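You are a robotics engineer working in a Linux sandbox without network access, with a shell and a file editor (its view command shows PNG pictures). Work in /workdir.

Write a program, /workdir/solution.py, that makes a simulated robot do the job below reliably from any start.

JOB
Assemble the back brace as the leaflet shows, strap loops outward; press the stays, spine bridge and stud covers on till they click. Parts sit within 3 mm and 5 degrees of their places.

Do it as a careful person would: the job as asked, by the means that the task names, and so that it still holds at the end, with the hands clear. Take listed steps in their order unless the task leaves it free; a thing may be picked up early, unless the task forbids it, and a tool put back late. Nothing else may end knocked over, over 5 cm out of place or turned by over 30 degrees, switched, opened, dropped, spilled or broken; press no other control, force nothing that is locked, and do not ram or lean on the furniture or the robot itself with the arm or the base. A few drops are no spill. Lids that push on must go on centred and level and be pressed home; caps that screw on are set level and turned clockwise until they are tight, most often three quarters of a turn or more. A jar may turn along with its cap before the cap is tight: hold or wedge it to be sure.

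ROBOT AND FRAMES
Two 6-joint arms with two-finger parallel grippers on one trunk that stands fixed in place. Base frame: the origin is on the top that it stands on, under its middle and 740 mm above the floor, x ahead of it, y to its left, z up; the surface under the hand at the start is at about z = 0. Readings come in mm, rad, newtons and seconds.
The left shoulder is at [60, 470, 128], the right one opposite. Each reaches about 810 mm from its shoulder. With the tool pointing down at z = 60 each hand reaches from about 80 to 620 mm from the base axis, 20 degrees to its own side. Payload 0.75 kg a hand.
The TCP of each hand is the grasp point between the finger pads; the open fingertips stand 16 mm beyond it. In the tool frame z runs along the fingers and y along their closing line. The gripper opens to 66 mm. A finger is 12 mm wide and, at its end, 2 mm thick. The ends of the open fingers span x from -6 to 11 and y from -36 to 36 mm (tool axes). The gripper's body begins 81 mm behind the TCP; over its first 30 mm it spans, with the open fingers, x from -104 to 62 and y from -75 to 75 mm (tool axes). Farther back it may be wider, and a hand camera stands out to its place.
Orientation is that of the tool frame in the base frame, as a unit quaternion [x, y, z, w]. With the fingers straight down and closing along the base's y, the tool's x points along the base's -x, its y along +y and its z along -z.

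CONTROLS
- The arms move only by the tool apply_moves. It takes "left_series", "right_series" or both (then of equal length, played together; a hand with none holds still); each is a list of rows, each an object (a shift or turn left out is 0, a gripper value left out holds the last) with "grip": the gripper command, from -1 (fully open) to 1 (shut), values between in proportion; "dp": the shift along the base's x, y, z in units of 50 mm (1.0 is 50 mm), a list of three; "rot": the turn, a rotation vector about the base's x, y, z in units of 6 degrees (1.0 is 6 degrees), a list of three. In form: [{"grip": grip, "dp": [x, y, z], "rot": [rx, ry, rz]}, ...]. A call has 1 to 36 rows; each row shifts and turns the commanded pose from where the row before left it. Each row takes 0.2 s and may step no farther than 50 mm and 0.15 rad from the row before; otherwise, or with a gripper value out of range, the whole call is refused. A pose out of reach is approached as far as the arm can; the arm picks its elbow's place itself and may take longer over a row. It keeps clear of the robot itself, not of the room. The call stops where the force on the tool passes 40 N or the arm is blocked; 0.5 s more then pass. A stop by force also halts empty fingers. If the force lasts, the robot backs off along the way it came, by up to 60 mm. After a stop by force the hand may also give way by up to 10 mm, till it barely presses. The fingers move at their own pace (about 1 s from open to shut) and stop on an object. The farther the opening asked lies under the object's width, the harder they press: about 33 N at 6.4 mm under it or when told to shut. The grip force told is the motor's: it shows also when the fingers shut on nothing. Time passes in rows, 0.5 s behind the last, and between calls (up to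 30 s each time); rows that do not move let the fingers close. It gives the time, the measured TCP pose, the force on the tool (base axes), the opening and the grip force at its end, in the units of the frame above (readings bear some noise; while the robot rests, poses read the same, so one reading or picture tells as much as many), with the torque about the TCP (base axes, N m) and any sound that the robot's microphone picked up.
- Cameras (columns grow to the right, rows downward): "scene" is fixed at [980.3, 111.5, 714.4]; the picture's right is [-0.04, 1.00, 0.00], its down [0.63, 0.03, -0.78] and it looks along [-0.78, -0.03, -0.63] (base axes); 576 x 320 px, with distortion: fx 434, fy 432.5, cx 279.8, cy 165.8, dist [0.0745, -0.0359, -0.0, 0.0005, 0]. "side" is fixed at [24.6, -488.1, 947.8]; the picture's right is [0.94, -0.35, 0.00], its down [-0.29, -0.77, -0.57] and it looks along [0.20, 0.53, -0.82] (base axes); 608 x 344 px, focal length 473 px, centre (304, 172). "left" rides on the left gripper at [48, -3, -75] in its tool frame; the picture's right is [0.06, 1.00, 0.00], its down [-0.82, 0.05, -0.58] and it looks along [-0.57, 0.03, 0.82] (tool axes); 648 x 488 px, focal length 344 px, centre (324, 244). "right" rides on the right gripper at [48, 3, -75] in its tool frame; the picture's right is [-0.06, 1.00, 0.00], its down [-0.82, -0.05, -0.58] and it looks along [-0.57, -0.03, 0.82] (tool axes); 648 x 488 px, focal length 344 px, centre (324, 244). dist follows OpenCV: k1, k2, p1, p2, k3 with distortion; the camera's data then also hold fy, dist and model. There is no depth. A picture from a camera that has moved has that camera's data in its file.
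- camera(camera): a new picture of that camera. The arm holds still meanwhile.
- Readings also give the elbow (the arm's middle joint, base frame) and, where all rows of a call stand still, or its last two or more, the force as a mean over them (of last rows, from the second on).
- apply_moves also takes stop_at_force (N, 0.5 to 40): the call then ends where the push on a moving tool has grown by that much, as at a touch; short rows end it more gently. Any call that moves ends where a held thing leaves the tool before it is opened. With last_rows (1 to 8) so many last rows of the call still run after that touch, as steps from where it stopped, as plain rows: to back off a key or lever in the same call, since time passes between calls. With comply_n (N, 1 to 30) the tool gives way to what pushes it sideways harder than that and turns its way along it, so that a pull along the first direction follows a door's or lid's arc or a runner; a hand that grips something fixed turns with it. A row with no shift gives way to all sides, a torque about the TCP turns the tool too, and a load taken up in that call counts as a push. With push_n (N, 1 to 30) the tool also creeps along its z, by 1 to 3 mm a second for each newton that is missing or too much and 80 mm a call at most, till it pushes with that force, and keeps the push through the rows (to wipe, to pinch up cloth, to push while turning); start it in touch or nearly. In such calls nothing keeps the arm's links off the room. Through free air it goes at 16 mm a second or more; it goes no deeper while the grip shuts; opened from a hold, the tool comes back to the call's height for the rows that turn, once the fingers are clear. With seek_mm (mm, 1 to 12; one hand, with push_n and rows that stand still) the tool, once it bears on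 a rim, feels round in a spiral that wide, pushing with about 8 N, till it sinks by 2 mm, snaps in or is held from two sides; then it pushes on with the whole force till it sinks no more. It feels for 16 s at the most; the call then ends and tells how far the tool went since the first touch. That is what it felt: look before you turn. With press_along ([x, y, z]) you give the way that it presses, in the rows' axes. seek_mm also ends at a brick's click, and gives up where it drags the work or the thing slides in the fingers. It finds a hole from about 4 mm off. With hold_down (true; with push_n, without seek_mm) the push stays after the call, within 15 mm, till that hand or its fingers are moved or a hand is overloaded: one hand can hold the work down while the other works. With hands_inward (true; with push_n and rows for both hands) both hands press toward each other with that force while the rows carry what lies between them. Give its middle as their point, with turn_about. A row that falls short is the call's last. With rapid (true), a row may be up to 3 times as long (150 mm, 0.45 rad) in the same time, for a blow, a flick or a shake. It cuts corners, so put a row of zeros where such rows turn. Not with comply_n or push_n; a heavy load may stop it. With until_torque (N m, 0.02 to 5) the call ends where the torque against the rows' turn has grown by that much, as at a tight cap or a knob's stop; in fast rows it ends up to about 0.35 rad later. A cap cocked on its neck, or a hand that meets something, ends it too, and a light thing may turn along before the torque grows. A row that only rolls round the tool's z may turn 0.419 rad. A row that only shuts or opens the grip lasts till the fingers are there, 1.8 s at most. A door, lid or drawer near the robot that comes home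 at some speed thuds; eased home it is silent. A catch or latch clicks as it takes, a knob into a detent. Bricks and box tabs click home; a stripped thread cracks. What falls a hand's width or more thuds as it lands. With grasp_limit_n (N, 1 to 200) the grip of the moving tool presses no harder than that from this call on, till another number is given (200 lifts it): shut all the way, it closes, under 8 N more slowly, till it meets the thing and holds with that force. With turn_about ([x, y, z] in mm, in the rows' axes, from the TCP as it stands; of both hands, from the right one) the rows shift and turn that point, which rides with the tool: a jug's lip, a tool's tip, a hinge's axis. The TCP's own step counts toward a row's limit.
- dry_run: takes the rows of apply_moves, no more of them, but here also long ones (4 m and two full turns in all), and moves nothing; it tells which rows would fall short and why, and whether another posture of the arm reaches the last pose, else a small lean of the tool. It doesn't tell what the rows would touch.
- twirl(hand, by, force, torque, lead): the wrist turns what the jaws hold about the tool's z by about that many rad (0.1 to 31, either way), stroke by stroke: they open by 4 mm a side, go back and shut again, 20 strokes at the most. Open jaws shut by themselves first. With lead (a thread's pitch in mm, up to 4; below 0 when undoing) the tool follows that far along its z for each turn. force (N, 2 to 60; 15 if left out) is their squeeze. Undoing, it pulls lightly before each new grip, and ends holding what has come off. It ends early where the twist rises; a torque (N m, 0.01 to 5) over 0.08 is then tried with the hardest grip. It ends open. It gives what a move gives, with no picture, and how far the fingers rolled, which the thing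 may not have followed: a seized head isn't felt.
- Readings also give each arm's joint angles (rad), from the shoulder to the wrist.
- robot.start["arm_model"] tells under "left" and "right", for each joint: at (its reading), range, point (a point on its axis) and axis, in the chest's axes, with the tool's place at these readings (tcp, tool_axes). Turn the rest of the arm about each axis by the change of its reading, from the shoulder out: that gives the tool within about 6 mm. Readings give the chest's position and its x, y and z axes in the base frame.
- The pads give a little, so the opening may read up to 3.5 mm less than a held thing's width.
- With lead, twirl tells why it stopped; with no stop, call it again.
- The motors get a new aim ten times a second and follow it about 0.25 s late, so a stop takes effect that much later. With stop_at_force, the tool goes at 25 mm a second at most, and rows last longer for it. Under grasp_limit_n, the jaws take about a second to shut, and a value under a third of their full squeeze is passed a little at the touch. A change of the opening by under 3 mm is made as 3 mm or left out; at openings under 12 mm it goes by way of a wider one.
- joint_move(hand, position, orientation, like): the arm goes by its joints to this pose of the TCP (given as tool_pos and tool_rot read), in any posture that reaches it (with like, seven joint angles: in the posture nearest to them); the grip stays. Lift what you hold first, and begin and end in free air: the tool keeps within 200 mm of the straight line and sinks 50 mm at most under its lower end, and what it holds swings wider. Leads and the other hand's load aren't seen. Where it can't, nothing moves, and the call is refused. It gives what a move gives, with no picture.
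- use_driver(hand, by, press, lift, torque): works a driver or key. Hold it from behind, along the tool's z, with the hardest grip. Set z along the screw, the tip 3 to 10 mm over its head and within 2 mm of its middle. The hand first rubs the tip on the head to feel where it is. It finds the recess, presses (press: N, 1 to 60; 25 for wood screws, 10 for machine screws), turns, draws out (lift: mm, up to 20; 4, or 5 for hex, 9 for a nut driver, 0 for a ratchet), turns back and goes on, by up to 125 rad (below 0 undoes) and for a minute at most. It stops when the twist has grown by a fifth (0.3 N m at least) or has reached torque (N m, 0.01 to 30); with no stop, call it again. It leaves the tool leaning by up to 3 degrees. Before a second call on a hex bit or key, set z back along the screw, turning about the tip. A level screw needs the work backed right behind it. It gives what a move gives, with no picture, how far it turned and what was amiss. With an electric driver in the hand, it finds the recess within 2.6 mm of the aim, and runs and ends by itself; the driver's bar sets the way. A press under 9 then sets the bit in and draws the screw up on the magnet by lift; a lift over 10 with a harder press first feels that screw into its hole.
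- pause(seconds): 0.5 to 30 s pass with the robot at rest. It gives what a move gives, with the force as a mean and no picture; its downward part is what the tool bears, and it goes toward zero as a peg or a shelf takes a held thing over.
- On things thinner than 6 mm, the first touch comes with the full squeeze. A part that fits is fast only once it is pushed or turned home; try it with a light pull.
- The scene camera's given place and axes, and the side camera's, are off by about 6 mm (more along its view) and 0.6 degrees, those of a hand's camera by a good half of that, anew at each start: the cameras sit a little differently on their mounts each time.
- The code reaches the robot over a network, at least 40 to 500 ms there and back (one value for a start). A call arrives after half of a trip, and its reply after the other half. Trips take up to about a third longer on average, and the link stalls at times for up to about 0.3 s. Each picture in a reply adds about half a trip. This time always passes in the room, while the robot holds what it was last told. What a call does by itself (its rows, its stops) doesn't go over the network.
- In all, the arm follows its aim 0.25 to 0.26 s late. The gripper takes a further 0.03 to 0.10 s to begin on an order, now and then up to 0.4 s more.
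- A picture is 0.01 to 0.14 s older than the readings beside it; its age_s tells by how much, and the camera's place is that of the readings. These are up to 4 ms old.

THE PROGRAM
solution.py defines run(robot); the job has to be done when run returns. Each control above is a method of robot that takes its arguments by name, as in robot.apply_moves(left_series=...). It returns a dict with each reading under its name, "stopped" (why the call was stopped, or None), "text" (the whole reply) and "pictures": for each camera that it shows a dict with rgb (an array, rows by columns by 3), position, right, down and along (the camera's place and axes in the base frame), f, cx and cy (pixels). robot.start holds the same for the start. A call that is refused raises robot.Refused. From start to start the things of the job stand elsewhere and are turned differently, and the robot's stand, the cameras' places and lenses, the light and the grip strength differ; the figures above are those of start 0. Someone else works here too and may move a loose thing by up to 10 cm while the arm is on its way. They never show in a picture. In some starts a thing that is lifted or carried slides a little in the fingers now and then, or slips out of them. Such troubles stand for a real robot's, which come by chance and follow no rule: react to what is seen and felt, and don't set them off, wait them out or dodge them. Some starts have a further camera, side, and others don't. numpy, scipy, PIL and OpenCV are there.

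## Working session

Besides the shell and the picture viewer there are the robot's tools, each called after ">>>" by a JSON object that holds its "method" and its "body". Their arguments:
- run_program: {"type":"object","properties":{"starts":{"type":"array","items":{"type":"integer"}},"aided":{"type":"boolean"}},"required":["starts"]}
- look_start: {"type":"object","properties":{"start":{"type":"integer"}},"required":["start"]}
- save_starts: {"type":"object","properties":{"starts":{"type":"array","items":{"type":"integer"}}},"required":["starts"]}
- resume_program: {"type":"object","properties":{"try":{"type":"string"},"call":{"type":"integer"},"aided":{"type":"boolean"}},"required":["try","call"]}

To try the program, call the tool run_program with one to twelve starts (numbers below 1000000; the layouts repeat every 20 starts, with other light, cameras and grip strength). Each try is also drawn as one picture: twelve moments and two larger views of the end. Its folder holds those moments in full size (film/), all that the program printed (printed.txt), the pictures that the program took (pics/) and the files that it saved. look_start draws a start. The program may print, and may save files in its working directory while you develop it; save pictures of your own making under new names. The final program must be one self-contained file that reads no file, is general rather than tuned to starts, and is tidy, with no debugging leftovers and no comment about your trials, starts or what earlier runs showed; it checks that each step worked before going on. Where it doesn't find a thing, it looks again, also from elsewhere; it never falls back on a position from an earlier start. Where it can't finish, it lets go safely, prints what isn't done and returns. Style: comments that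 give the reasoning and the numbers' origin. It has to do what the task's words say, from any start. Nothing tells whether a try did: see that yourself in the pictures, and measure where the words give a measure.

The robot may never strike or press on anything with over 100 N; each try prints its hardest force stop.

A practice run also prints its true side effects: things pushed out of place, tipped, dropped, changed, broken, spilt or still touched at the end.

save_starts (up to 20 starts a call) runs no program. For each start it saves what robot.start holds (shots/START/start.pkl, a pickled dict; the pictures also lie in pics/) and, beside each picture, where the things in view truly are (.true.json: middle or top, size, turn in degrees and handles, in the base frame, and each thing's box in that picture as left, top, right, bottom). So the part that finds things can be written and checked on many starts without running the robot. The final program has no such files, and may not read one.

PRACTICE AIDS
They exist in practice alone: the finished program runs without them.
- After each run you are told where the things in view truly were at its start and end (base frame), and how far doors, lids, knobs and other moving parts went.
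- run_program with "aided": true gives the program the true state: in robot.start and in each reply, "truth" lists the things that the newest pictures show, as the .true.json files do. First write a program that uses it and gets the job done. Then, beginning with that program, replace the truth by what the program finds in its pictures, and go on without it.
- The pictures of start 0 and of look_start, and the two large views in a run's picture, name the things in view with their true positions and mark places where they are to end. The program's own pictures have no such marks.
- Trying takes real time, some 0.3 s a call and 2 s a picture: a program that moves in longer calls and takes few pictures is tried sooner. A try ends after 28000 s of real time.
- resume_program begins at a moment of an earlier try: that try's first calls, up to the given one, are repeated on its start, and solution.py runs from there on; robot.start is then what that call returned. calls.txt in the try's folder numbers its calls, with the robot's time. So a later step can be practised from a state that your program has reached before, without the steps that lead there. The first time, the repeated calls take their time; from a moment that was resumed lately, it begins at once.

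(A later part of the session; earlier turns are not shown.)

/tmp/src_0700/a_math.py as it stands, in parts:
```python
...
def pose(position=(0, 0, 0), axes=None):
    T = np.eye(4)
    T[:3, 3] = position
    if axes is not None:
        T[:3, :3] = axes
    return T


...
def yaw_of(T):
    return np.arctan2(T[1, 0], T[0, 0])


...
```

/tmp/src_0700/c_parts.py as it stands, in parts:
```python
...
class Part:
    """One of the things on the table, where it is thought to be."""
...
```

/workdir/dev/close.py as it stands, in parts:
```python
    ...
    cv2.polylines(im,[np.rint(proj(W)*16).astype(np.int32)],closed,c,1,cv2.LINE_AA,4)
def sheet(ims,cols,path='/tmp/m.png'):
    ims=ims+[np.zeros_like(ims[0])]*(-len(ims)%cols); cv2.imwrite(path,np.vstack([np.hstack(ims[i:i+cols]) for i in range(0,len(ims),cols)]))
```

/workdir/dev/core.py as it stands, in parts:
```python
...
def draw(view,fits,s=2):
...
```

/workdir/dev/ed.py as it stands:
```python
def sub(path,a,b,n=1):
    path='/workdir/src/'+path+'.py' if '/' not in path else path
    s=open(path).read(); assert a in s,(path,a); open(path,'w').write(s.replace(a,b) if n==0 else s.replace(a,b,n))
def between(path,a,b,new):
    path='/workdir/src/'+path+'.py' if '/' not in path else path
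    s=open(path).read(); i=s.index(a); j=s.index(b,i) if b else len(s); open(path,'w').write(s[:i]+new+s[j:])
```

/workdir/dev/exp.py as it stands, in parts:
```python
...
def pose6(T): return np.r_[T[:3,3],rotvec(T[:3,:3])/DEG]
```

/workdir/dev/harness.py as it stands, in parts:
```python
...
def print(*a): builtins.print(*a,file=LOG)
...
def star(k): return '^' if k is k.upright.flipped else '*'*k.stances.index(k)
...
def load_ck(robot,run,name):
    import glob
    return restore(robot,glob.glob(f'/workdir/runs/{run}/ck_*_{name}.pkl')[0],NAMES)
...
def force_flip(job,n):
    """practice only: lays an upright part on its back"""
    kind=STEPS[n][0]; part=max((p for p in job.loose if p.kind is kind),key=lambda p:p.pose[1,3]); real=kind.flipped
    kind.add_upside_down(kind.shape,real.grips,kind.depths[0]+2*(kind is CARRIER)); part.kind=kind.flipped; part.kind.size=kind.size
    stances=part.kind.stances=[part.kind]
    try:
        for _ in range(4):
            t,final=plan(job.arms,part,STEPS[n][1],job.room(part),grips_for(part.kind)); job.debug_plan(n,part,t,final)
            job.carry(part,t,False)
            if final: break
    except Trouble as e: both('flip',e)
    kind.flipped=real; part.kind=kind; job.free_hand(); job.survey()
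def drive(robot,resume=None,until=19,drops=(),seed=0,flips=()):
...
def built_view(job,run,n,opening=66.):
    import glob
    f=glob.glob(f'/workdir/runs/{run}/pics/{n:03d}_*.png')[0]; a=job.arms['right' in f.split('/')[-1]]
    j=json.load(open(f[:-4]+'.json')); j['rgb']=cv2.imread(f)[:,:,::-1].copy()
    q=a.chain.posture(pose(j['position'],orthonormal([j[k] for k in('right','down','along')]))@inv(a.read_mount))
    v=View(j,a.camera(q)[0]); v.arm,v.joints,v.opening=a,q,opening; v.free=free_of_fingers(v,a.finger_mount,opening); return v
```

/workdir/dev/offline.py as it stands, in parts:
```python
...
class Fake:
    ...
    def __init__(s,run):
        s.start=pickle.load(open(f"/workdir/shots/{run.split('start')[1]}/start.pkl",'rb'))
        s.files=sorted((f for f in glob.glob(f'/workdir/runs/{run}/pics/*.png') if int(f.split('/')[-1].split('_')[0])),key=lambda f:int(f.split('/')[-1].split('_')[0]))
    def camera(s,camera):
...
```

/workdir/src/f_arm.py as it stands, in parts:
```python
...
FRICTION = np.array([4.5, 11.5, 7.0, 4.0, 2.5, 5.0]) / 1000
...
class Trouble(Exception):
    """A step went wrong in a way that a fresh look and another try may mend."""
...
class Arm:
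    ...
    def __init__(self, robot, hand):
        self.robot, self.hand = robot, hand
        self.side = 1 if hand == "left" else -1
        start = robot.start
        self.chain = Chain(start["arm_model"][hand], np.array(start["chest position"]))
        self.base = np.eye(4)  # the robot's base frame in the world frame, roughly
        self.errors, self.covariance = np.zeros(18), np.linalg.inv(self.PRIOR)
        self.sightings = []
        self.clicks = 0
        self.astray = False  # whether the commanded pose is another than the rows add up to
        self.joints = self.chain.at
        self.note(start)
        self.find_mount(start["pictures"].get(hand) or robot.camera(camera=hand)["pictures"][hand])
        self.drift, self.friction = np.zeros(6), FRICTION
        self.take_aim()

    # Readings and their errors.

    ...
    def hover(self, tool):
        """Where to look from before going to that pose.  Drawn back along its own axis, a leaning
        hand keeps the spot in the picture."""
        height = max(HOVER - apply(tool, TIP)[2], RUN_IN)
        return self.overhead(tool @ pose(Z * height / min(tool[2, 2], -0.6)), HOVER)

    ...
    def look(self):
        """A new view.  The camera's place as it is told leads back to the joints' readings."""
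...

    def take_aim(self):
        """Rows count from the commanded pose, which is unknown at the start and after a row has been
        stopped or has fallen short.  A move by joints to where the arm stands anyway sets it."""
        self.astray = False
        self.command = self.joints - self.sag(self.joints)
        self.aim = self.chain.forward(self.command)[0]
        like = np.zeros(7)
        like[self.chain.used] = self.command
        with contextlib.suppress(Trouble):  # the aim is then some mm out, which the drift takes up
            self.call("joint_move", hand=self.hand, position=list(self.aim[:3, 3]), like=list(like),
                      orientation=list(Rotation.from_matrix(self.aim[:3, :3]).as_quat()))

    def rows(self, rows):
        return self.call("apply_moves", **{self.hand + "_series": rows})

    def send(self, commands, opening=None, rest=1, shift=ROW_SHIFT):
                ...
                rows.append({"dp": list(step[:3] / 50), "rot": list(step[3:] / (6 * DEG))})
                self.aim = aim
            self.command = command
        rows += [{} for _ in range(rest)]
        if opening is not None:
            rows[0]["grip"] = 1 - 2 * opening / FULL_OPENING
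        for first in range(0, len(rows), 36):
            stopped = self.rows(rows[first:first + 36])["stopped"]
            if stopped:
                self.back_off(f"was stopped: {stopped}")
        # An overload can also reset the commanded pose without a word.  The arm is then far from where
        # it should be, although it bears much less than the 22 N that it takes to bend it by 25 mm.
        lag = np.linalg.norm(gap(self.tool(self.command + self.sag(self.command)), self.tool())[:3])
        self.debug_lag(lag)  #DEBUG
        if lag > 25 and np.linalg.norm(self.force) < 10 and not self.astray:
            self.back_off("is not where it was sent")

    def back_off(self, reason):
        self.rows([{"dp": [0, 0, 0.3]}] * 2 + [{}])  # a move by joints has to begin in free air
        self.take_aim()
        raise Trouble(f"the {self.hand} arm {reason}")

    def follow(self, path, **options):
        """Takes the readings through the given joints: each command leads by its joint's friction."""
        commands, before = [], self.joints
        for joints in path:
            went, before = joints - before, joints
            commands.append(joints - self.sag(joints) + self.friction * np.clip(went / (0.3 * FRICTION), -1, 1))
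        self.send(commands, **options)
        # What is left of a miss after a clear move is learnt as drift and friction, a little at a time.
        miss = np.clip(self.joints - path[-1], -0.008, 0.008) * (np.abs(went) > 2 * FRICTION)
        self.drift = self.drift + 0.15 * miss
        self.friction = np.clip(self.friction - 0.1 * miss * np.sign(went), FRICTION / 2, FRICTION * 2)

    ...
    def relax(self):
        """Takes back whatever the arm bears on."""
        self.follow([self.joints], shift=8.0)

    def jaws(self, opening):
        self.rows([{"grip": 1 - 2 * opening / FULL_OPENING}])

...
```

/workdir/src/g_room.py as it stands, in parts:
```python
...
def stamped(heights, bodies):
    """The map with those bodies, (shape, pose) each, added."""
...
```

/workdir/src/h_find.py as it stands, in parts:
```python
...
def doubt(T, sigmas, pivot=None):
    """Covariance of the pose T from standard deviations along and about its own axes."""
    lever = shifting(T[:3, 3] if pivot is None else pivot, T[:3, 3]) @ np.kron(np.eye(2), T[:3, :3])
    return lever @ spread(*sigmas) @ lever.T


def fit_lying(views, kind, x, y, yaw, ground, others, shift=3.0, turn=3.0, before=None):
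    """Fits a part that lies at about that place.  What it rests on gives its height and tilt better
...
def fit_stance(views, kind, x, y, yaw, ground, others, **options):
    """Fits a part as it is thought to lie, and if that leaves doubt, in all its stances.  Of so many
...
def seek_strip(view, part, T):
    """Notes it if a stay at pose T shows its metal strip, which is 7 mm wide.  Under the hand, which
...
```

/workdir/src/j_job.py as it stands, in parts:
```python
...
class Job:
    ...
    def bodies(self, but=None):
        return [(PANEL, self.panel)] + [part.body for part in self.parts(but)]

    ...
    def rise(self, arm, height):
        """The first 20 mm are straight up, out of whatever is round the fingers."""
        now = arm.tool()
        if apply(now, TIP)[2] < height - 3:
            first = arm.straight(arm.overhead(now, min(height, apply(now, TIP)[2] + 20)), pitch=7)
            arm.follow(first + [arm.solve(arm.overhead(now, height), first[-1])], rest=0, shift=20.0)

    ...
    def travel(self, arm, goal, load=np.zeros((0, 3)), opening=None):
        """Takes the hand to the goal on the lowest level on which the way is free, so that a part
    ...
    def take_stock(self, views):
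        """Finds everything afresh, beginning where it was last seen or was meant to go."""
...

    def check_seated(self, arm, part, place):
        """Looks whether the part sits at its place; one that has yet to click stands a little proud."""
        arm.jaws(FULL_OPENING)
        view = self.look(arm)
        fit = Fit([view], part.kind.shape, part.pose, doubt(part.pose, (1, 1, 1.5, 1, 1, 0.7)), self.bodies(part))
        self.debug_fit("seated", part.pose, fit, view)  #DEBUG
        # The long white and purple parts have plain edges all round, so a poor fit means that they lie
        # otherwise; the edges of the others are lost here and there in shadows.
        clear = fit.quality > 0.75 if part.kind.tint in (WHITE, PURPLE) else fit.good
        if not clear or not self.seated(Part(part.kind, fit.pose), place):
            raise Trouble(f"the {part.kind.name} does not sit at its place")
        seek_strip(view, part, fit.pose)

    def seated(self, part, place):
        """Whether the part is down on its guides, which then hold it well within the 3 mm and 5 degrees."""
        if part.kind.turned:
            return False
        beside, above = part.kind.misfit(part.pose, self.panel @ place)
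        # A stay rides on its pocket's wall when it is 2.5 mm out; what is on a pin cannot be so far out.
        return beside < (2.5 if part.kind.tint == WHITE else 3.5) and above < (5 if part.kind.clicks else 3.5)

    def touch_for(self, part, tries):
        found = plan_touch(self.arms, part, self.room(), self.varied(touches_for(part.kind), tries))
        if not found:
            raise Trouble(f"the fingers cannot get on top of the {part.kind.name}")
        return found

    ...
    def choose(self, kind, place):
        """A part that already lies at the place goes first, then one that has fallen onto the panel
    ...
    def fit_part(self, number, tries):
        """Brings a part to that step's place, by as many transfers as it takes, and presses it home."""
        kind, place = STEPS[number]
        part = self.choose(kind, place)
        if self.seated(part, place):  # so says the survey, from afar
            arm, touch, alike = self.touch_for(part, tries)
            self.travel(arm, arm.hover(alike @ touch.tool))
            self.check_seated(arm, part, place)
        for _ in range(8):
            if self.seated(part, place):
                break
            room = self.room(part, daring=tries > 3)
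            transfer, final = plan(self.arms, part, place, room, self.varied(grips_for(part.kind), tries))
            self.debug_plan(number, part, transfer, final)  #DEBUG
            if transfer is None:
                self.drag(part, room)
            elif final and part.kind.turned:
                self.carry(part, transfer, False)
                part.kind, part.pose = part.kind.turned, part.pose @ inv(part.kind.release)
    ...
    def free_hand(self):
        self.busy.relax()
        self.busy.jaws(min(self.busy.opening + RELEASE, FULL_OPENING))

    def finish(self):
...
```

```bash
cd /workdir/dev; cat ed.py; PYTHONPATH=. python - <<'E'
from ed import *
sub('f_arm','''        self.drift, self.friction = np.zeros(6), FRICTION
        self.take_aim()

    # Readings''','''        self.start_afresh()

    # Readings''')
sub('f_arm','''    def take_aim(self):
        """Rows count from the commanded pose, which is unknown at the start and after a row has been
        stopped or has fallen short.  A move by joints to where the arm stands anyway sets it."""
''','''    def start_afresh(self):
        self.drift, self.friction = np.zeros(6), FRICTION
        self.take_aim()

    def take_aim(self):
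        """Rows count from the commanded pose, which is unknown at the start and after a row has been
        stopped or has fallen short, and creeps by a millimetre or two in a thousand rows.  A move by
        joints to where the arm stands anyway sets it."""
''')
between('f_arm','''            if stopped:
                self.back_off(''','''    def follow(''','''            if stopped:
                self.rows([{"dp": [0, 0, 0.3]}] * 2 + [{}])  # a move by joints has to begin in free air
                self.take_aim()
                raise Trouble(f"the {self.hand} arm was stopped: {stopped}")

''')
E
grep -n -A30 "def send" ../src/f_arm.py
```

```text
def sub(path,a,b,n=1):
    path='/workdir/src/'+path+'.py' if '/' not in path else path
    s=open(path).read(); assert a in s,(path,a); open(path,'w').write(s.replace(a,b) if n==0 else s.replace(a,b,n))
def between(path,a,b,new):
    path='/workdir/src/'+path+'.py' if '/' not in path else path
    s=open(path).read(); i=s.index(a); j=s.index(b,i) if b else len(s); open(path,'w').write(s[:i]+new+s[j:])
283:    def send(self, commands, opening=None, rest=1, shift=ROW_SHIFT):
284-        """Takes the commanded joints through the given ones, in rows of at most `shift` mm, and ends
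285-        with `rest` rows that stand still."""
286-        rows = []
287-        for command in commands:
288-            change, pace = command - self.command, 0
289-            for joints in np.linspace(self.command, command, 5):
290-                T, axes, points = self.chain.forward(joints)
291-                step = turning(axes, points, T[:3, 3]) @ change
292-                pace = max(pace, np.linalg.norm(step[:3]) / shift, np.linalg.norm(step[3:]) / ROW_TURN)
293-            count = int(max(pace, np.abs(change).max() / ROW_TURN)) + 1
294-            for joints in np.linspace(self.command, command, count + 1)[1:]:
295-                aim = self.chain.forward(joints)[0]
296-                step = gap(aim, self.aim)
297-                rows.append({"dp": list(step[:3] / 50), "rot": list(step[3:] / (6 * DEG))})
298-                self.aim = aim
299-            self.command = command
300-        rows += [{} for _ in range(rest)]
301-        if opening is not None:
302-            rows[0]["grip"] = 1 - 2 * opening / FULL_OPENING
303-        for first in range(0, len(rows), 36):
304-            stopped = self.rows(rows[first:first + 36])["stopped"]
305-            if stopped:
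306-                self.rows([{"dp": [0, 0, 0.3]}] * 2 + [{}])  # a move by joints has to begin in free air
307-                self.take_aim()
308-                raise Trouble(f"the {self.hand} arm was stopped: {stopped}")
309-
310-    def follow(self, path, **options):
311-        """Takes the readings through the given joints: each command leads by its joint's friction."""
312-        commands, before = [], self.joints
313-        for joints in path:
```

```bash
cd /workdir/dev; PYTHONPATH=. python - <<'E'
from ed import *
between('j_job','    def check_seated(','    def seated(','''    def inspect(self, arm, part):
        """Looks closely at a part that should be at its place, and returns it as it is seen."""
        arm.jaws(FULL_OPENING)
        view = self.look(arm)
        fit = Fit([view], part.kind.shape, part.pose, doubt(part.pose, (1, 1, 1.5, 1, 1, 0.7)), self.bodies(part))
        self.debug_fit("seated", part.pose, fit, view)  #DEBUG
        # The long white and purple parts have plain edges all round, so a poor fit means that they lie
        # otherwise; the edges of the others are lost here and there in shadows.
        if not (fit.quality > 0.75 if part.kind.tint in (WHITE, PURPLE) else fit.good):
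            raise Trouble(f"the {part.kind.name} is not seen at its place")
        seek_strip(view, part, fit.pose)
        return Part(part.kind, fit.pose)

''')
sub('j_job','''        """Whether the part is down on its guides, which then hold it well within the 3 mm and 5 degrees."""''','''        """Whether the part is down on its guides, which then hold it well within the 3 mm and 5 degrees.
        One that has yet to click stands a little proud."""''')
sub('j_job','''        part = self.choose(kind, place)
        if self.seated(part, place):  # so says the survey, from afar
            arm, touch, alike = self.touch_for(part, tries)
            self.travel(arm, arm.hover(alike @ touch.tool))
            self.check_seated(arm, part, place)
''','''        part = self.choose(kind, place)
        for arm in self.arms:
            arm.take_aim()
        if self.seated(part, place):  # so says the survey, from afar
            arm, touch, alike = self.touch_for(part, tries)
            self.travel(arm, arm.hover(alike @ touch.tool))
            part.pose = self.inspect(arm, part).pose
''')
sub('j_job','''                if final:
                    self.check_seated(transfer.arm, part, place)
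''','''                if final and not self.seated(self.inspect(transfer.arm, part), place):
                    raise Trouble(f"the {kind.name} does not sit at its place")
''')
sub('j_job','''        self.busy.relax()
        self.busy.jaws(min(self.busy.opening + RELEASE, FULL_OPENING))
''','''        """Lets go and gets into free air.  What the arm has learnt of its joints may be to blame, too."""
        arm = self.busy
        arm.relax()
        arm.jaws(min(arm.opening + RELEASE, FULL_OPENING))
        self.rise(arm, HOVER)
        arm.start_afresh()
''')
E
grep -n "check_seated\|debug_lag\|back_off" ../src/*.py harness.py; grep -n "class Part" -A25 ../src/c_parts.py
```

```text
harness.py:27:Arm.debug_lag=lambda self,lag: lag>14 and np.linalg.norm(self.force)<10 and print('   lag',f'@{self.robot.n}',round(lag),self.force.round())
233:class Part:
234-    """One of the things on the table, where it is thought to be."""
235-
236-    def __init__(self, kind, T):
237-        self.kind, self.pose = kind, T
238-        self.plain = kind.tint == WHITE  # a stay is so till the metal strip on its top has been seen
239-
240-    @property
241-    def body(self):
242-        return self.kind.shape, self.pose
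243-
244-    @property
245-    def top(self):
246-        return self.pose[2, 3] + self.kind.size[2]
```

```bash
cd /workdir; ls runs/044_start109/pics | grep png | sort -n | tr '\n' ' ' | sed 's/.png//g; s/_left/L/g; s/_right/R/g' | cut -c1-900
```

```text
000L 000R 000_scene 000_side 008L 011L 014L 016L 019L 022L 025L 029L 031L 033L 036L 038L 042R 045R 048R 051R 053R 056R 058R 062R 064R 067R 069R 071R 075L 090L 110L 137L 157L 171L 185L 198L 215L 241L 255L 273L 297L 299L 301L 303L 305L 308R 310R 313R 315R 317R 321L 343L 356L 373R 392R 409R 433R 445R 458R 470R 484R 496R 516R 540L 545L 547L 549L 551L 553L 556R 558R 560R 562R 564R 568L 573L 575L 577L 579L 581L 584R 586R 588R 590R 592R 596L 608L 629L 633R 656R 676R 680L 693L 709L 711L 723L 740L 744R 762R 778R 780R 792R 808R 810R 835R 848R 864R 867R 879R 895R 898R 900R 902R 904R 906R 909L 911L 913L 915L 917L 921R 943R 952R 975R 977R 990R 1001R 1024R 1028L 1040L 1056L 1081L 1093L 1109L 1132L 1145L 1161R 1181R 1183R 1185R 1187R 1189R 1193L 1195L 1197L 1199L 1201L 1204R 1220R 1222R 1224R 1226R 1228R 1231L 1233L 1235L 1237L 1239L 1242R 1264R 1276R 1297R 1315R 1317R 1319R 1321R 1323R 1326L 1328L 133
```

```bash
cd /workdir; cat > /tmp/a.py <<'E'
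import sys,glob; sys.path.insert(0,'/workdir/dev')
from harness import *
class R: n=0
run='044_start109'
job=load_ck(R(),run,'s0')
job.loose=[p for p in job.loose if p.kind.tint!=WHITE and p.kind is not BRIDGE]; job.fitted={n:Part(STEPS[n][0],STEPS[n][1]) for n in range(5)}
def sweep(first):
    ns=sorted(int(f.split('/')[-1].split('_')[0]) for f in glob.glob(f'/workdir/runs/{run}/pics/*.png')); i=ns.index(first)
    return [built_view(job,run,n) for n in ns[i:i+10]]
ims=[]
for first,n in ((0,540),(545,568),(573,596)):
    if first: job.take_stock(sweep(first))
    part=job.choose(*STEPS[5])
    view=built_view(job,run,n); others=job.bodies(part); ground=stamped(job.ground,others[1:])
    print(n,star(part.kind),pose6(part.pose).round(1))
    for stance in CARRIER.stances:
        for flip in stance.flips:
            f=fit_lying([view],stance,*part.pose[:2,3],yaw_of(part.pose)+flip,ground,others)
            print('     ',star(stance),round(flip),f.count,round(f.support,2),round(f.weakest,2),round(f.balance),pose6(f.pose).round(1))
    kind,fit=fit_stance([view], part.kind, *part.pose[:2, 3], yaw_of(part.pose), ground, others,shift=.8, turn=.6, before=part.pose)
    print('  ->',star(kind),fit.count,round(fit.support,2),round(fit.weakest,2),pose6(fit.pose).round(1))
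    part.kind,part.pose=kind,fit.pose
    ims.append(np.vstack([view.rgb[:,:,::-1],draw(view,[fit],1)]))
cv2.imwrite('/tmp/m.png',np.hstack(ims))
E
python /tmp/a.py | cut -c1-200
```

```text
540  [ 25.2 175.3  16.2  -0.   -0.3 180. ]
       0 385 0.87 0.7 268 [ 25.  175.4  16.2  -0.3  -0.4 180. ]
       3 386 0.66 0.28 105 [ 25.  175.4  16.3  -0.1  -0.3   0. ]
      ^ 0 303 0.95 0.91 264 [ 25.1 175.4   8.3  -0.3  -0.3 180. ]
      ^ 3 305 0.67 0.25 94 [ 25.2 175.4   8.5  -0.   -0.3   0. ]
  -> ^ 303 0.95 0.91 [ 25.1 175.4   8.3  -0.3  -0.3 180. ]
   stock 14 of 14 [('pier', -14, -182, 15, 5), ('pier^', 25, 175, 8, 0)]
568 ^ [  25.1  175.     8.2    0.4   -0.  -179.9]
       0 404 0.92 0.83 312 [  24.8  175.4   16.3    0.1    0.4 -180. ]
       3 402 0.66 0.37 110 [ 24.8 175.4  16.2   0.1  -0.    0. ]
      ^ 0 342 0.92 0.86 264 [  24.7  175.5    8.3    0.2    0.  -179.9]
      ^ 3 339 0.62 0.12 62 [ 24.7 175.4   8.2   0.   -0.2   0.1]
  ->  404 0.92 0.83 [  24.8  175.4   16.3    0.1    0.4 -180. ]
   stock 14 of 14 [('pier', -14, -182, 15, 5), ('pier', 25, 175, 16, 0)]
596  [  25.2  175.1   16.3    0.1    0.6 -179.9]
       0 385 0.9 0.68 295 [ 25.  175.5  16.5  -0.3  -0.3 180. ]
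       3 386 0.66 0.26 111 [ 24.9 175.4  16.5  -0.   -0.2   0. ]
      ^ 0 327 0.94 0.91 284 [ 25.  175.5   8.6  -0.4  -0.2 180. ]
      ^ 3 328 0.66 0.26 97 [ 25.  175.4   8.7  -0.   -0.3  -0. ]
  ->  385 0.9 0.68 [ 25.  175.5  16.5  -0.3  -0.3 180. ]
```

View /tmp/m.png

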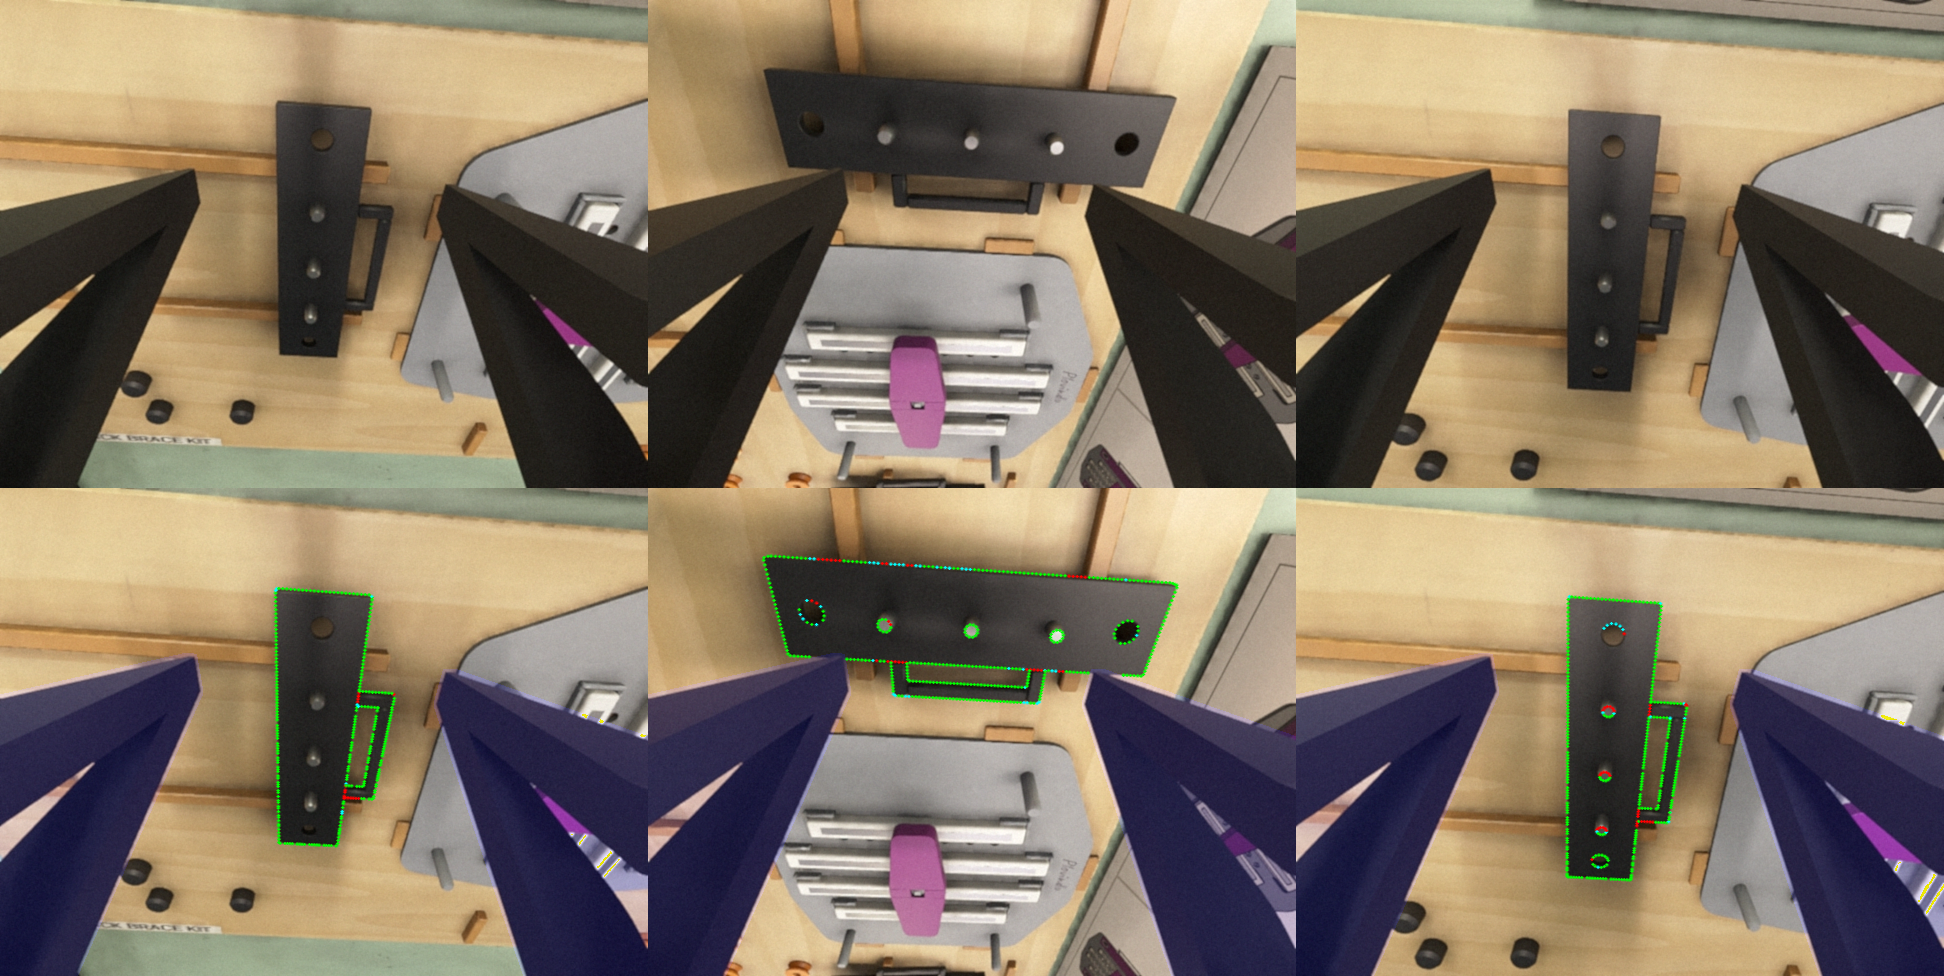

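```bash
cd /workdir; diff dev/solution_v2.py dev/solution_v3.py; cat src/c_parts.py | sed -n 1,232p
```

```text
638a639,643
>     @property
>     def merit(self):
>         """For comparing different shapes.  By balance alone a short stay could pass for a long one."""
>         return max(self.balance, 1) * self.quality
> 
1003c1008
<         if lag > 25 and np.linalg.norm(self.force) < 10:
---
>         if lag > 25 and np.linalg.norm(self.force) < 10 and not self.astray:
1441c1446
<                 fits.append((fit.balance * fit.quality, stance, fit))
---
>                 fits.append((fit.merit, stance, fit))
1517c1522,1523
<             if (likely or fit.balance > 200) and fit.quality > 0.6 and not letdowns:
---
>             # A stay of the wrong length that is flush with one end reaches a quality of 0.75.
>             if (likely or fit.balance > 200) and fit.quality > (0.8 if kind.tint == WHITE else 0.6) and not letdowns:
1520c1526
<                 self.doubtful.append((max(fit.balance, 1) / 2 ** letdowns, kind, fit))
---
>                 self.doubtful.append((fit.merit / 2 ** letdowns, kind, fit))
1540c1546
<         return kind, max(fits, key=lambda fit: fit.balance * fit.quality)
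---
>         return kind, max(fits, key=lambda fit: fit.merit)
1569c1575
<             best = max(options, key=lambda option: (option[1].good, option[1].balance))
---
>             best = max(options, key=lambda option: (option[1].good, option[1].merit))

# ----------------------------------------------------------------------------------------------
# The kit.  Sizes were measured in close pictures of the hand cameras.  The world frame has its
# origin on the table under the panel's post, with x along the spine toward the panel's longer end.
# ----------------------------------------------------------------------------------------------

BOARD_TOP, RAIL_TOP, PANEL_TOP = 9.0, 17.0, 13.0
BEVEL = 0.45  # by so much the edges that are seen lie inside the faces that touch
BOARD = rectangle(-195, 125, -392, 392)
STUD_X, STUD_Y, STUD_HEIGHT = 60.0, 90.0, 26.0
POST_HEIGHT, POCKET_HEIGHT = 17.0, 5.5
PIN_X, PIN_TOP = 31.0, 14.2
STAY_HEIGHT, CARRIER_HEIGHT, COVER_HEIGHT = 8.0, 5.0, 14.0
VENTS = np.array([[16.0 * i, y] for y in (-32, 32) for i in range(-3, 4)])
# A tumbled part is taken at a lean one way and set down at a lean the other way.  The camera stays
# 15 mm off the table at 50 degrees, the housing on the other side at 35; the part falls the last 5.
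TURNING = ((0, 50 * DEG), (np.pi, -35 * DEG))  # yaw and pitch
QUARTER = 85 * DEG
POCKETS = {168: 16.0, 128: 48.0}  # a stay's length, and how far off the spine it belongs


def mirrored(half, radii):
    """A rounded outline from the corners on its -y side."""
    return rounded(half + [(x, -y) for x, y in half[::-1]], radii + radii[::-1])


PANEL_OUTLINE = mirrored([(-98, -39.5), (-82, -112), (78, -112), (112.4, -33.7)], [30, 16, 16, 30])


def panel_shape():
    shape = Shape()
    shape.rim(PANEL_OUTLINE, PANEL_TOP - BEVEL, GREY, crease=BRIGHT)
    for x, y in VENTS:
        shape.rim(circle(2.83, x, y, 12), PANEL_TOP - BEVEL, WHITE, hole=True)
    for x, y in itertools.product((-STUD_X, STUD_X), (-STUD_Y, STUD_Y)):
        shape.prism(circle(4, x, y, 12), PANEL_TOP, PANEL_TOP + STUD_HEIGHT, None)
    shape.prism(rectangle(-4, 4, -4, 4), PANEL_TOP, PANEL_TOP + POST_HEIGHT, None)
    return shape.finish()


def jig_shape():
    """What else a finger could land on: the board, its rails and stops, the panel and its pockets."""
    shape = Shape()
    shape.prism(BOARD, 0, BOARD_TOP, None)
    shape.prism(PANEL_OUTLINE, 0, PANEL_TOP, None)
    for side in (-1, 1):
        for x in (25 - 45, 25 + 45) if side > 0 else (25 - 58, 25 + 58):
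            shape.prism(rectangle(x - 4, x + 4, side * 146, side * 380), 0, RAIL_TOP, None)
        shape.prism(rectangle(-175, -135, side * 34, side * 42), 0, RAIL_TOP, None)
        shape.prism(rectangle(7 + side * 105, 7 + side * 114, -25, 25), 0, PANEL_TOP + 1, None)
        for x in (-50, 45):
            shape.prism(rectangle(x - 13, x + 13, side * 112, side * 121), 0, PANEL_TOP + 1, None)
        for (length, y), end in itertools.product(POCKETS.items(), (-1, 1)):
            for start, left, right in ((-14, -10, -8), (-14, 8, 10), (1, -10, 10)):
                wall = rectangle(end * (length / 2 + start), end * (length / 2 + 3), side * y + left, side * y + right)
                shape.prism(wall, 0, PANEL_TOP + POCKET_HEIGHT, None)
    return shape


def stay_shape(length, width=14.0, height=STAY_HEIGHT):
    """A white bar with its edges rounded by 1.8 mm; its lit top ends halfway round them."""
    def outline(inset):
        return rectangle(inset - length / 2, length / 2 - inset, inset - width / 2, width / 2 - inset)

    shape = Shape()
    rings = [(height - 1.8 * (1 - np.sin(a)), outline(1.8 * (1 - np.cos(a)))) for a in np.linspace(0, np.pi / 2, 4)]
    shape.loft([(0, outline(0))] + rings, WHITE, upright=False, foot=False)
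    shape.rim(outline(0.4), height - 0.6, UNSEEN, crease=BRIGHT)
    return shape.finish(swell=0.3)


def bridge_shape():
    shape = Shape()
    shape.prism(mirrored([(-57.9, -11.9), (-4.2, -17.9), (4.2, -17.9), (57.9, -11.9)], [6, 0, 0, 6]),
                BEVEL, 9 - BEVEL, PURPLE)
    shape.rim(rectangle(-4.4, 4.4, -4.4, 4.4), 9 - BEVEL, BRIGHT, hole=True)
    return shape.finish(swell=0.1)


def carrier_shape():
    """The strap loop is on the +y side."""
    shape, top = Shape(), CARRIER_HEIGHT - 0.3
    shape.prism(rectangle(-72.9, 72.9, -17.85, 17.85), BEVEL, top, DARK, crease=BRIGHT)
    shape.prism(rectangle(-26, 26, 28.05, 33.9), 1.05, 4.3, DARK)
    for end in (-1, 1):
        shape.rim(circle(4.5, end * STUD_X, 0, 16), top, EITHER, crease=BRIGHT, hole=True)
        shape.prism(rectangle(*sorted((end * 26, end * 31.9)), 17.85, 33.9), 1.05, 4.3, DARK)
    for x in (-PIN_X, 0, PIN_X):
        shape.prism(circle(2.9, x, 0, 12), top, PIN_TOP - 1, None)
        shape.rim(circle(2.3, x, 0, 12), PIN_TOP - 0.1, BRIGHT)
    return shape.finish(swell=0.1)


def pulley_shape():
    """Two thin flanges with the groove between them."""
    shape = Shape()
    for z in (0, 7.1):
        shape.prism(circle(11, corners=32), z, z + 0.8, ORANGE, upright=False)
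    shape.prism(circle(8.5), 0.1, 7.8, None)
    shape.rim(circle(3.76, corners=16), 7.9, BRIGHT, hole=True)
    return shape.finish(swell=0.1)


def cover_shape():
    """A roof over the pulleys between two blocks."""
    shape, top = Shape(), COVER_HEIGHT - BEVEL
    shape.prism(rectangle(-47, 47, -17.8, 17.8), 10.25, top, PURPLE)
    for end in (-1, 1):
        shape.prism(rectangle(*sorted((end * 47, end * 72.8)), -17.8, 17.8), BEVEL, top, PURPLE)
        shape.rim(circle(4.5, end * STUD_X, 0, 16), top, BRIGHT, hole=True)
    return shape.finish(swell=0.1)


def cap_shape(upside_down=False):
    shape, rings = Shape(), [(0.2, 8.9), (9.1, 8.9), (11.25, 7)]
    if upside_down:
        rings = [(11.5 - z, radius) for z, radius in rings[::-1]]
        shape.rim(circle(4.5, corners=16), rings[-1][0], BRIGHT, hole=True)
    shape.loft([(z, circle(radius, corners=32)) for z, radius in rings], DARK, crease=EITHER)
    return shape.finish(swell=0.1)


class Kind:
    """A part in one of the ways in which it can lie.

    size: length, width and height of the plain body.  tint: its colour.  turns: how often it looks
    the same in a full turn (0 if round).  grips: where the fingers may take it, as x and the width
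    there.  depths: how far above its underside the fingertips may be, the best first.  entry: how
    far above its place it first meets pocket, post, stud or pin."""

    def __init__(self, name, shape, size, tint, turns, grips, depths, entry=0.0, clicks=False):
        self.name, self.shape, self.size, self.tint, self.turns = name, shape, size, tint, turns
        self.grips, self.depths, self.entry, self.clicks = grips, depths, entry, clicks
        self.axis = None if turns else Z  # about which it is round
        self.flips = (0, np.pi) if turns == 1 else (0,)  # the yaws that differ for the same long axis
        self.upright, self.stances = self, [self]  # the stances are those that differ in shape
        self.turned, self.release = None, None  # see tumbled
        self.flipped = None  # the same part upside down, if it is a long one

    def tumbled(self, shape, size, turns, grips, depths, release):
        """The same part lying otherwise.  Set down in the pose `release`, it comes to lie at the
        origin as this kind does."""
        kind = Kind(self.name, shape, size, self.tint, turns, grips, depths)
        kind.upright, kind.stances, kind.turned, kind.release = self.upright, self.stances, self, release
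        if shape is not self.shape:
            self.stances.append(kind)
        return kind

    def add_quarter_turn(self, shape, size, turns, depths):
        """A round part that a quarter turn about y makes lie as this kind does."""
        kind = self.tumbled(shape, size, turns, self.grips, depths, shape.tipped(Y * QUARTER))
        kind.axis = X if turns else Z
        return kind

    def add_on_edge(self, shape):
        """A long part that stands on a narrow side.  Leaning by over 30 degrees, it falls flat."""
        length, width, height = self.size
        release = pose(Y * width / 3) @ shape.tipped(X * 42 * DEG)
        grips = [(x, height) for x, _ in self.grips]
        self.tumbled(shape, (length, height, width), 2, grips, (width - 5.5,), release)

    def add_upside_down(self, shape, grips, depth):
        """A long part that is taken by the last of the grips, stood on its far end and laid over."""
        length, width, _ = self.size
        release = pose(-X * length / 2) @ shape.tipped(Y * QUARTER)
        size = length, width, shape.hull[:, 2].max()
        self.flipped = self.tumbled(shape, size, self.turns, grips, (depth,), release)

    def spun_like(self, T, like):
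        """T, and for a round part spun about its axis till it is nearest to the other pose."""
        if self.axis is None:
            return T
        spin, middle = rotvec(T[:3, :3].T @ like[:3, :3]) @ self.axis, pose(Z * self.size[2] / 2)
        return T @ middle @ pose(axes=rot(self.axis * spin)) @ inv(middle)

    def alike(self, T):
        """The poses in which it looks as it does at T."""
        T, count = self.spun_like(T, level(0, 0, 0, yaw_of(T))), self.turns or 24
        return [T @ level(0, 0, 0, 2 * np.pi * i / count) for i in range(count)]

    def misfit(self, T, place):
        """How far the worst corner of the underside lies beside and above where it belongs."""
        off = inv(place) @ T
        askew = wrap(yaw_of(off), 2 * np.pi / self.turns) if self.turns else 0
        off = off @ level(0, 0, 0, askew - yaw_of(off))
        corners = np.c_[rectangle(-0.5, 0.5, -0.5, 0.5) * self.size[:2], np.zeros(4)]
        shifts = apply(off, corners) - corners
        return np.hypot(*shifts[:, :2].T).max(), shifts[:, 2].max()


def grips_along(offsets, width):
    return [(x, width) for offset in offsets for x in sorted({offset, -offset}, reverse=True)]


PANEL, JIG = panel_shape(), jig_shape()
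LONG_STAY = Kind("long stay", stay_shape(168), (168, 14, STAY_HEIGHT), WHITE, turns=2,
                 grips=grips_along((0, 22, 36, 48, 60, 72), 14), depths=(2.5, 4.8), entry=POCKET_HEIGHT, clicks=True)
SHORT_STAY = Kind("short stay", stay_shape(128), (128, 14, STAY_HEIGHT), WHITE, turns=2,
                  grips=grips_along((0, 15, 30, 42, 54), 14), depths=(2.5, 4.8), entry=POCKET_HEIGHT, clicks=True)
BRIDGE = Kind("spine bridge", bridge_shape(), (115, 31, 9), PURPLE, turns=2,
              grips=[(0, 36), (30, 31), (-30, 31)], depths=(2.5, 5.5), entry=POST_HEIGHT - STAY_HEIGHT, clicks=True)
CARRIER = Kind("pulley carrier", carrier_shape(), (146, 36, CARRIER_HEIGHT), DARK, turns=1,
               grips=grips_along((42, 50, 63), 36), depths=(-1.0, 1.5), entry=STUD_HEIGHT)
PULLEY = Kind("pulley", pulley_shape(), (22, 22, 8), ORANGE, turns=0,
              grips=[(0, 22)], depths=(2.0, 4.0), entry=PIN_TOP - CARRIER_HEIGHT)
COVER = Kind("pulley cover", cover_shape(), (146, 36, COVER_HEIGHT), PURPLE, turns=2,
             grips=grips_along((0, 25, 53, 65), 36), depths=(5.0, 8.5), entry=STUD_HEIGHT - CARRIER_HEIGHT)
CAP = Kind("stud cover", cap_shape(), (18, 18, 11.5), DARK, turns=0,
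           grips=[(0, 18)], depths=(3.0, 6.0), entry=STUD_HEIGHT - CARRIER_HEIGHT - COVER_HEIGHT, clicks=True)

# Parts do not always lie as they go on, least of all after a fall.
CAP_ON_SIDE = CAP.add_quarter_turn(cap_shape(upside_down=True).turned(Y * 90 * DEG), (11.5, 18, 18), 1, (3.5, 7.5))
CAP_ON_SIDE.add_quarter_turn(cap_shape(upside_down=True), CAP.size, 0, (2.0, 6.0))
PULLEY.add_quarter_turn(PULLEY.shape.turned(Y * 90 * DEG), (8, 22, 22), 2, (6.0, 9.5))
for stay in (LONG_STAY, SHORT_STAY):
    stay.add_on_edge(stay_shape(stay.size[0], STAY_HEIGHT, 14))
    stay.add_upside_down(stay.shape, stay.grips + [(16 - stay.size[0] / 2, 14)], 1.5)
CARRIER.add_upside_down(CARRIER.shape.turned(Y * np.pi), CARRIER.grips + [(-57, 36)], 6.0)
COVER.add_upside_down(COVER.shape.turned(Y * np.pi), [(57, 36), (-57, 36)], 3.0)

# The leaflet's steps in their order, each with its part's place; a carrier's loop points away from the spine.
SIDES = (1, -1)
ON_CARRIER = PANEL_TOP + CARRIER_HEIGHT
STEPS = ([(LONG_STAY, level(0, side * POCKETS[168], PANEL_TOP)) for side in SIDES]
         + [(SHORT_STAY, level(0, side * POCKETS[128], PANEL_TOP)) for side in SIDES]
         + [(BRIDGE, level(0, 0, PANEL_TOP + STAY_HEIGHT, np.pi / 2))]
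         + [(CARRIER, level(0, side * STUD_Y, PANEL_TOP, (1 - side) * np.pi / 2)) for side in SIDES]
         + [(PULLEY, level(x, side * STUD_Y, ON_CARRIER)) for side in SIDES for x in (PIN_X, 0, -PIN_X)]
         + [(COVER, level(0, side * STUD_Y, ON_CARRIER)) for side in SIDES]
         + [(CAP, level(x, side * STUD_Y, ON_CARRIER + COVER_HEIGHT)) for side in SIDES for x in (STUD_X, -STUD_X)])
```

```bash
cd /workdir; cat src/b_shape.py; ls -d runs/*/views.pkl | xargs ls -la | awk '{print $5,$9}' | tail -40; cat dev/tstock.py
```

```text
# ----------------------------------------------------------------------------------------------
# Shapes: edges to match against pictures, and convex solids that hide what lies behind them.
# ----------------------------------------------------------------------------------------------

# An edge is sought where a mix of red, green and blue falls from its inside to its outside.
# EITHER stands for a change of brightness in either direction.
UNSEEN, BRIGHT, DARK, PURPLE, ORANGE, WHITE, GREY, EITHER = range(-1, 7)
MIXES = np.array([[0.33, 0.34, 0.33], [-0.33, -0.34, -0.33], [0.35, -1.0, 0.55],
                  [1.0, -0.6, -0.5], [0.0, 0.2, 0.8], [-0.9, 0.0, 0.9], [0.33, 0.34, 0.33]], np.float32)
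EDGE_PITCH = 1.5  # mm between the points taken along an edge


def circle(radius, x=0.0, y=0.0, corners=24):
    angles = np.arange(corners) * 2 * np.pi / corners
    radius = radius / np.cos(np.pi / corners)  # puts the middles of the sides on the circle
    return np.c_[x + radius * np.cos(angles), y + radius * np.sin(angles)]


def rectangle(x0, x1, y0, y1):
    return np.array([[x0, y0], [x1, y0], [x1, y1], [x0, y1]], float)


def rounded(corners, radii, steps=4):
    """A convex outline with its corners rounded."""
    corners = np.asarray(corners, float)
    points = []
    for i, radius in enumerate(radii):
        a, b = unit(corners[i - 1] - corners[i]), unit(corners[(i + 1) % len(radii)] - corners[i])
        if not radius:
            points.append(corners[i])
            continue
        centre = corners[i] + unit(a + b) * radius / np.sin(np.arccos(a @ b) / 2)
        first = np.arctan2(a[0], -a[1])
        for angle in first + np.linspace(0, np.pi - np.arccos(a @ b), steps + 1):
            points.append(centre + radius * np.array([np.cos(angle), np.sin(angle)]))
    return np.array(points)


class Shape:
    """Outlines run anticlockwise seen from above; z = 0 is the underside."""

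    def __init__(self):
        self.rows = []
        self.solids = []
        self.corners = []

    def edge(self, a, b, face, other, outward, mix, crease=UNSEEN):
        """An edge between two faces.  It shows as part of the contour where just one of them faces
        the camera, and where both do only if a mix for such a crease is given."""
        count = max(1, int(np.linalg.norm(b - a) / EDGE_PITCH + 0.37))
        share = (np.arange(count) + 0.5)[:, None] / count
        rest = np.r_[unit(b - a), face, other, outward, mix, crease]
        self.rows.append(np.c_[a + share * (b - a), np.tile(rest, (count, 1))])

    def solid(self, points):
        planes = ConvexHull(points).equations
        self.solids.append(planes[np.unique(planes.round(3), axis=0, return_index=True)[1]])
        self.corners.append(np.asarray(points, float))

    def loft(self, rings, mix, crease=UNSEEN, upright=True, foot=True):
        """A solid through rings of (height, outline), from the bottom up.  upright and foot tell
        whether the edges between the rings, and those of the lowest ring, can be seen."""
        rings = [np.c_[outline, np.full(len(outline), z)] for z, outline in rings]
        self.solid(np.vstack(rings))
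        if mix is None:
            return
        count = len(rings[0])
        along = np.roll(rings[0], -1, 0) - rings[0]
        outward = unit(np.cross(along, Z))
        sides = [unit(np.cross(along, high - low)) for low, high in zip(rings, rings[1:])]
        faces = [np.tile(-Z, (count, 1))] + sides + [np.tile(Z, (count, 1))]
        for k, ring in enumerate(rings):
            for i in range(count):
                if foot or k:
                    self.edge(ring[i], ring[(i + 1) % count], faces[k + 1][i], faces[k][i], outward[i],
                              mix, crease if k == len(sides) else UNSEEN)
                if upright and k < len(sides):
                    self.edge(ring[i], rings[k + 1][i], sides[k][i - 1], sides[k][i],
                              unit(outward[i - 1] + outward[i]), mix)

    def prism(self, outline, low, high, mix, **options):
        self.loft([(low, outline), (high, outline)], mix, **options)

    def rim(self, outline, z, mix, crease=None, hole=False):
        """The border of an upper face, or of a hole in one."""
        ring = np.c_[outline, np.full(len(outline), z)]
        for a, b in zip(ring, np.roll(ring, -1, 0)):
            outward = unit(np.cross(b - a, Z)) * (-1 if hole else 1)
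            self.edge(a, b, Z, outward, outward, mix, mix if crease is None else crease)

    def finish(self, swell=0.02):
        """Drops the edges along which one solid merely joins another.  By about `swell` all edges may
        seem to lie farther out or in, as the light falls on their roundings; a fit solves for that
        too, or it would take it for a change of distance."""
        self.swell = swell
        self.hull = np.vstack(self.corners + [np.zeros((0, 3))])
        rows = np.vstack(self.rows)
        keep = np.ones(len(rows), bool)
        for planes in self.solids:
            here = (rows[:, :3] @ planes[:, :3].T + planes[:, 3]).max(1)
            beyond = ((rows[:, :3] + 0.3 * rows[:, 12:15]) @ planes[:, :3].T + planes[:, 3]).max(1)
            on_side = (np.abs(rows[:, :3] @ planes[:, :3].T + planes[:, 3])
                       + 9 * (np.abs(planes[:, 2]) > 0.9)).min(1) < 0.05
            keep &= ~((beyond < 0.01) & (on_side | (here < -0.05)))
        rows = rows[keep]
        self.point, self.along, self.face, self.other, self.outward = np.split(rows[:, :15], 5, 1)
        self.mix, self.crease = rows[:, 15:].astype(int).T
        return self

    def tipped(self, turn):
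        """Its pose when it is tipped by that rotation vector, with its middle over the origin, on the ground."""
        T = pose(axes=rot(turn)) @ pose(-Z * self.hull[:, 2].max() / 2)
        return raised(T, -apply(T, self.hull)[:, 2].min())

    def turned(self, turn):
        shape, T = copy.copy(self), self.tipped(turn)
        shape.point, shape.hull = apply(T, self.point), apply(T, self.hull)
        shape.along, shape.face, shape.other, shape.outward = (
            vectors @ T[:3, :3].T for vectors in (self.along, self.face, self.other, self.outward))
        shape.corners = [apply(T, corners) for corners in self.corners]
        shape.solids = [planes @ inv(T) for planes in self.solids]
        return shape

23727002 runs/014_start0/views.pkl
23727002 runs/015_start0/views.pkl
23727002 runs/015_start12/views.pkl
23727002 runs/015_start13/views.pkl
23727002 runs/015_start6/views.pkl
9888387 runs/017_start0/views.pkl
35903414 runs/023_start1/views.pkl
37640949 runs/023_start5/views.pkl
39219411 runs/025_start14/views.pkl
2087541 runs/026_start14/views.pkl
22796902 runs/027_start11/views.pkl
22614509 runs/028_start3/views.pkl
6876378 runs/032_start13/views.pkl
12916012 runs/033_start12/views.pkl
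19955783 runs/035_start19/views.pkl
13563691 runs/036_start17/views.pkl
16318508 runs/040_start43/views.pkl
12110749 runs/042_start104/views.pkl
6692909 runs/046_start109/views.pkl
23887669 runs/047_start107/views.pkl
19874721 runs/047_start108/views.pkl
61505081 runs/048_start109/views.pkl
# usage: tstock.py RUN step first_view [drop index of loose to forget]
import sys,time; sys.path.insert(0,'/workdir/dev')
from harness import *
import core,rec,truth
class Dummy: n=0
def state(run,step):
    j=load_ck(Dummy(),run,f's{step}'); j.__dict__.setdefault('suspects',[]); return j
def true_at(run,i,D,L=None):
    L=L or rec.load('/workdir/runs/'+run); py,_=truth.truth(int(run.split('start')[1])); out={}
    for j in D['views'][i:i+10]:
        for t in L[j['call']-D.get('offset',0)][2].get('truth',[]): out[(t['name'],tuple(t['centre']))]=(t['name'],np.array(t['centre'])-[380,py,0],t['yaw'],t['tilt'])
    return list(out.values())
if __name__=='__main__':
    run,step,i=sys.argv[1],int(sys.argv[2]),int(sys.argv[3])
    core.self_debug=lambda k,p,s,f,S: print('   ',k.name,p[:2],round(float(s),2),f.count,round(f.support,2),round(f.weakest,2),f.pose[:3,3].round(),round(yaw_of(f.pose)/DEG),round(tilt_of(f.pose)/DEG))
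    job=state(run,step); vs,D=loadviews(run); t=time.time()
    job.take_stock(vs[i:i+10]); print(round(time.time()-t),'s')
    print([t for t in true_at(run,i,D) if t[3] or np.abs(t[1][:2]).max()<140])
```

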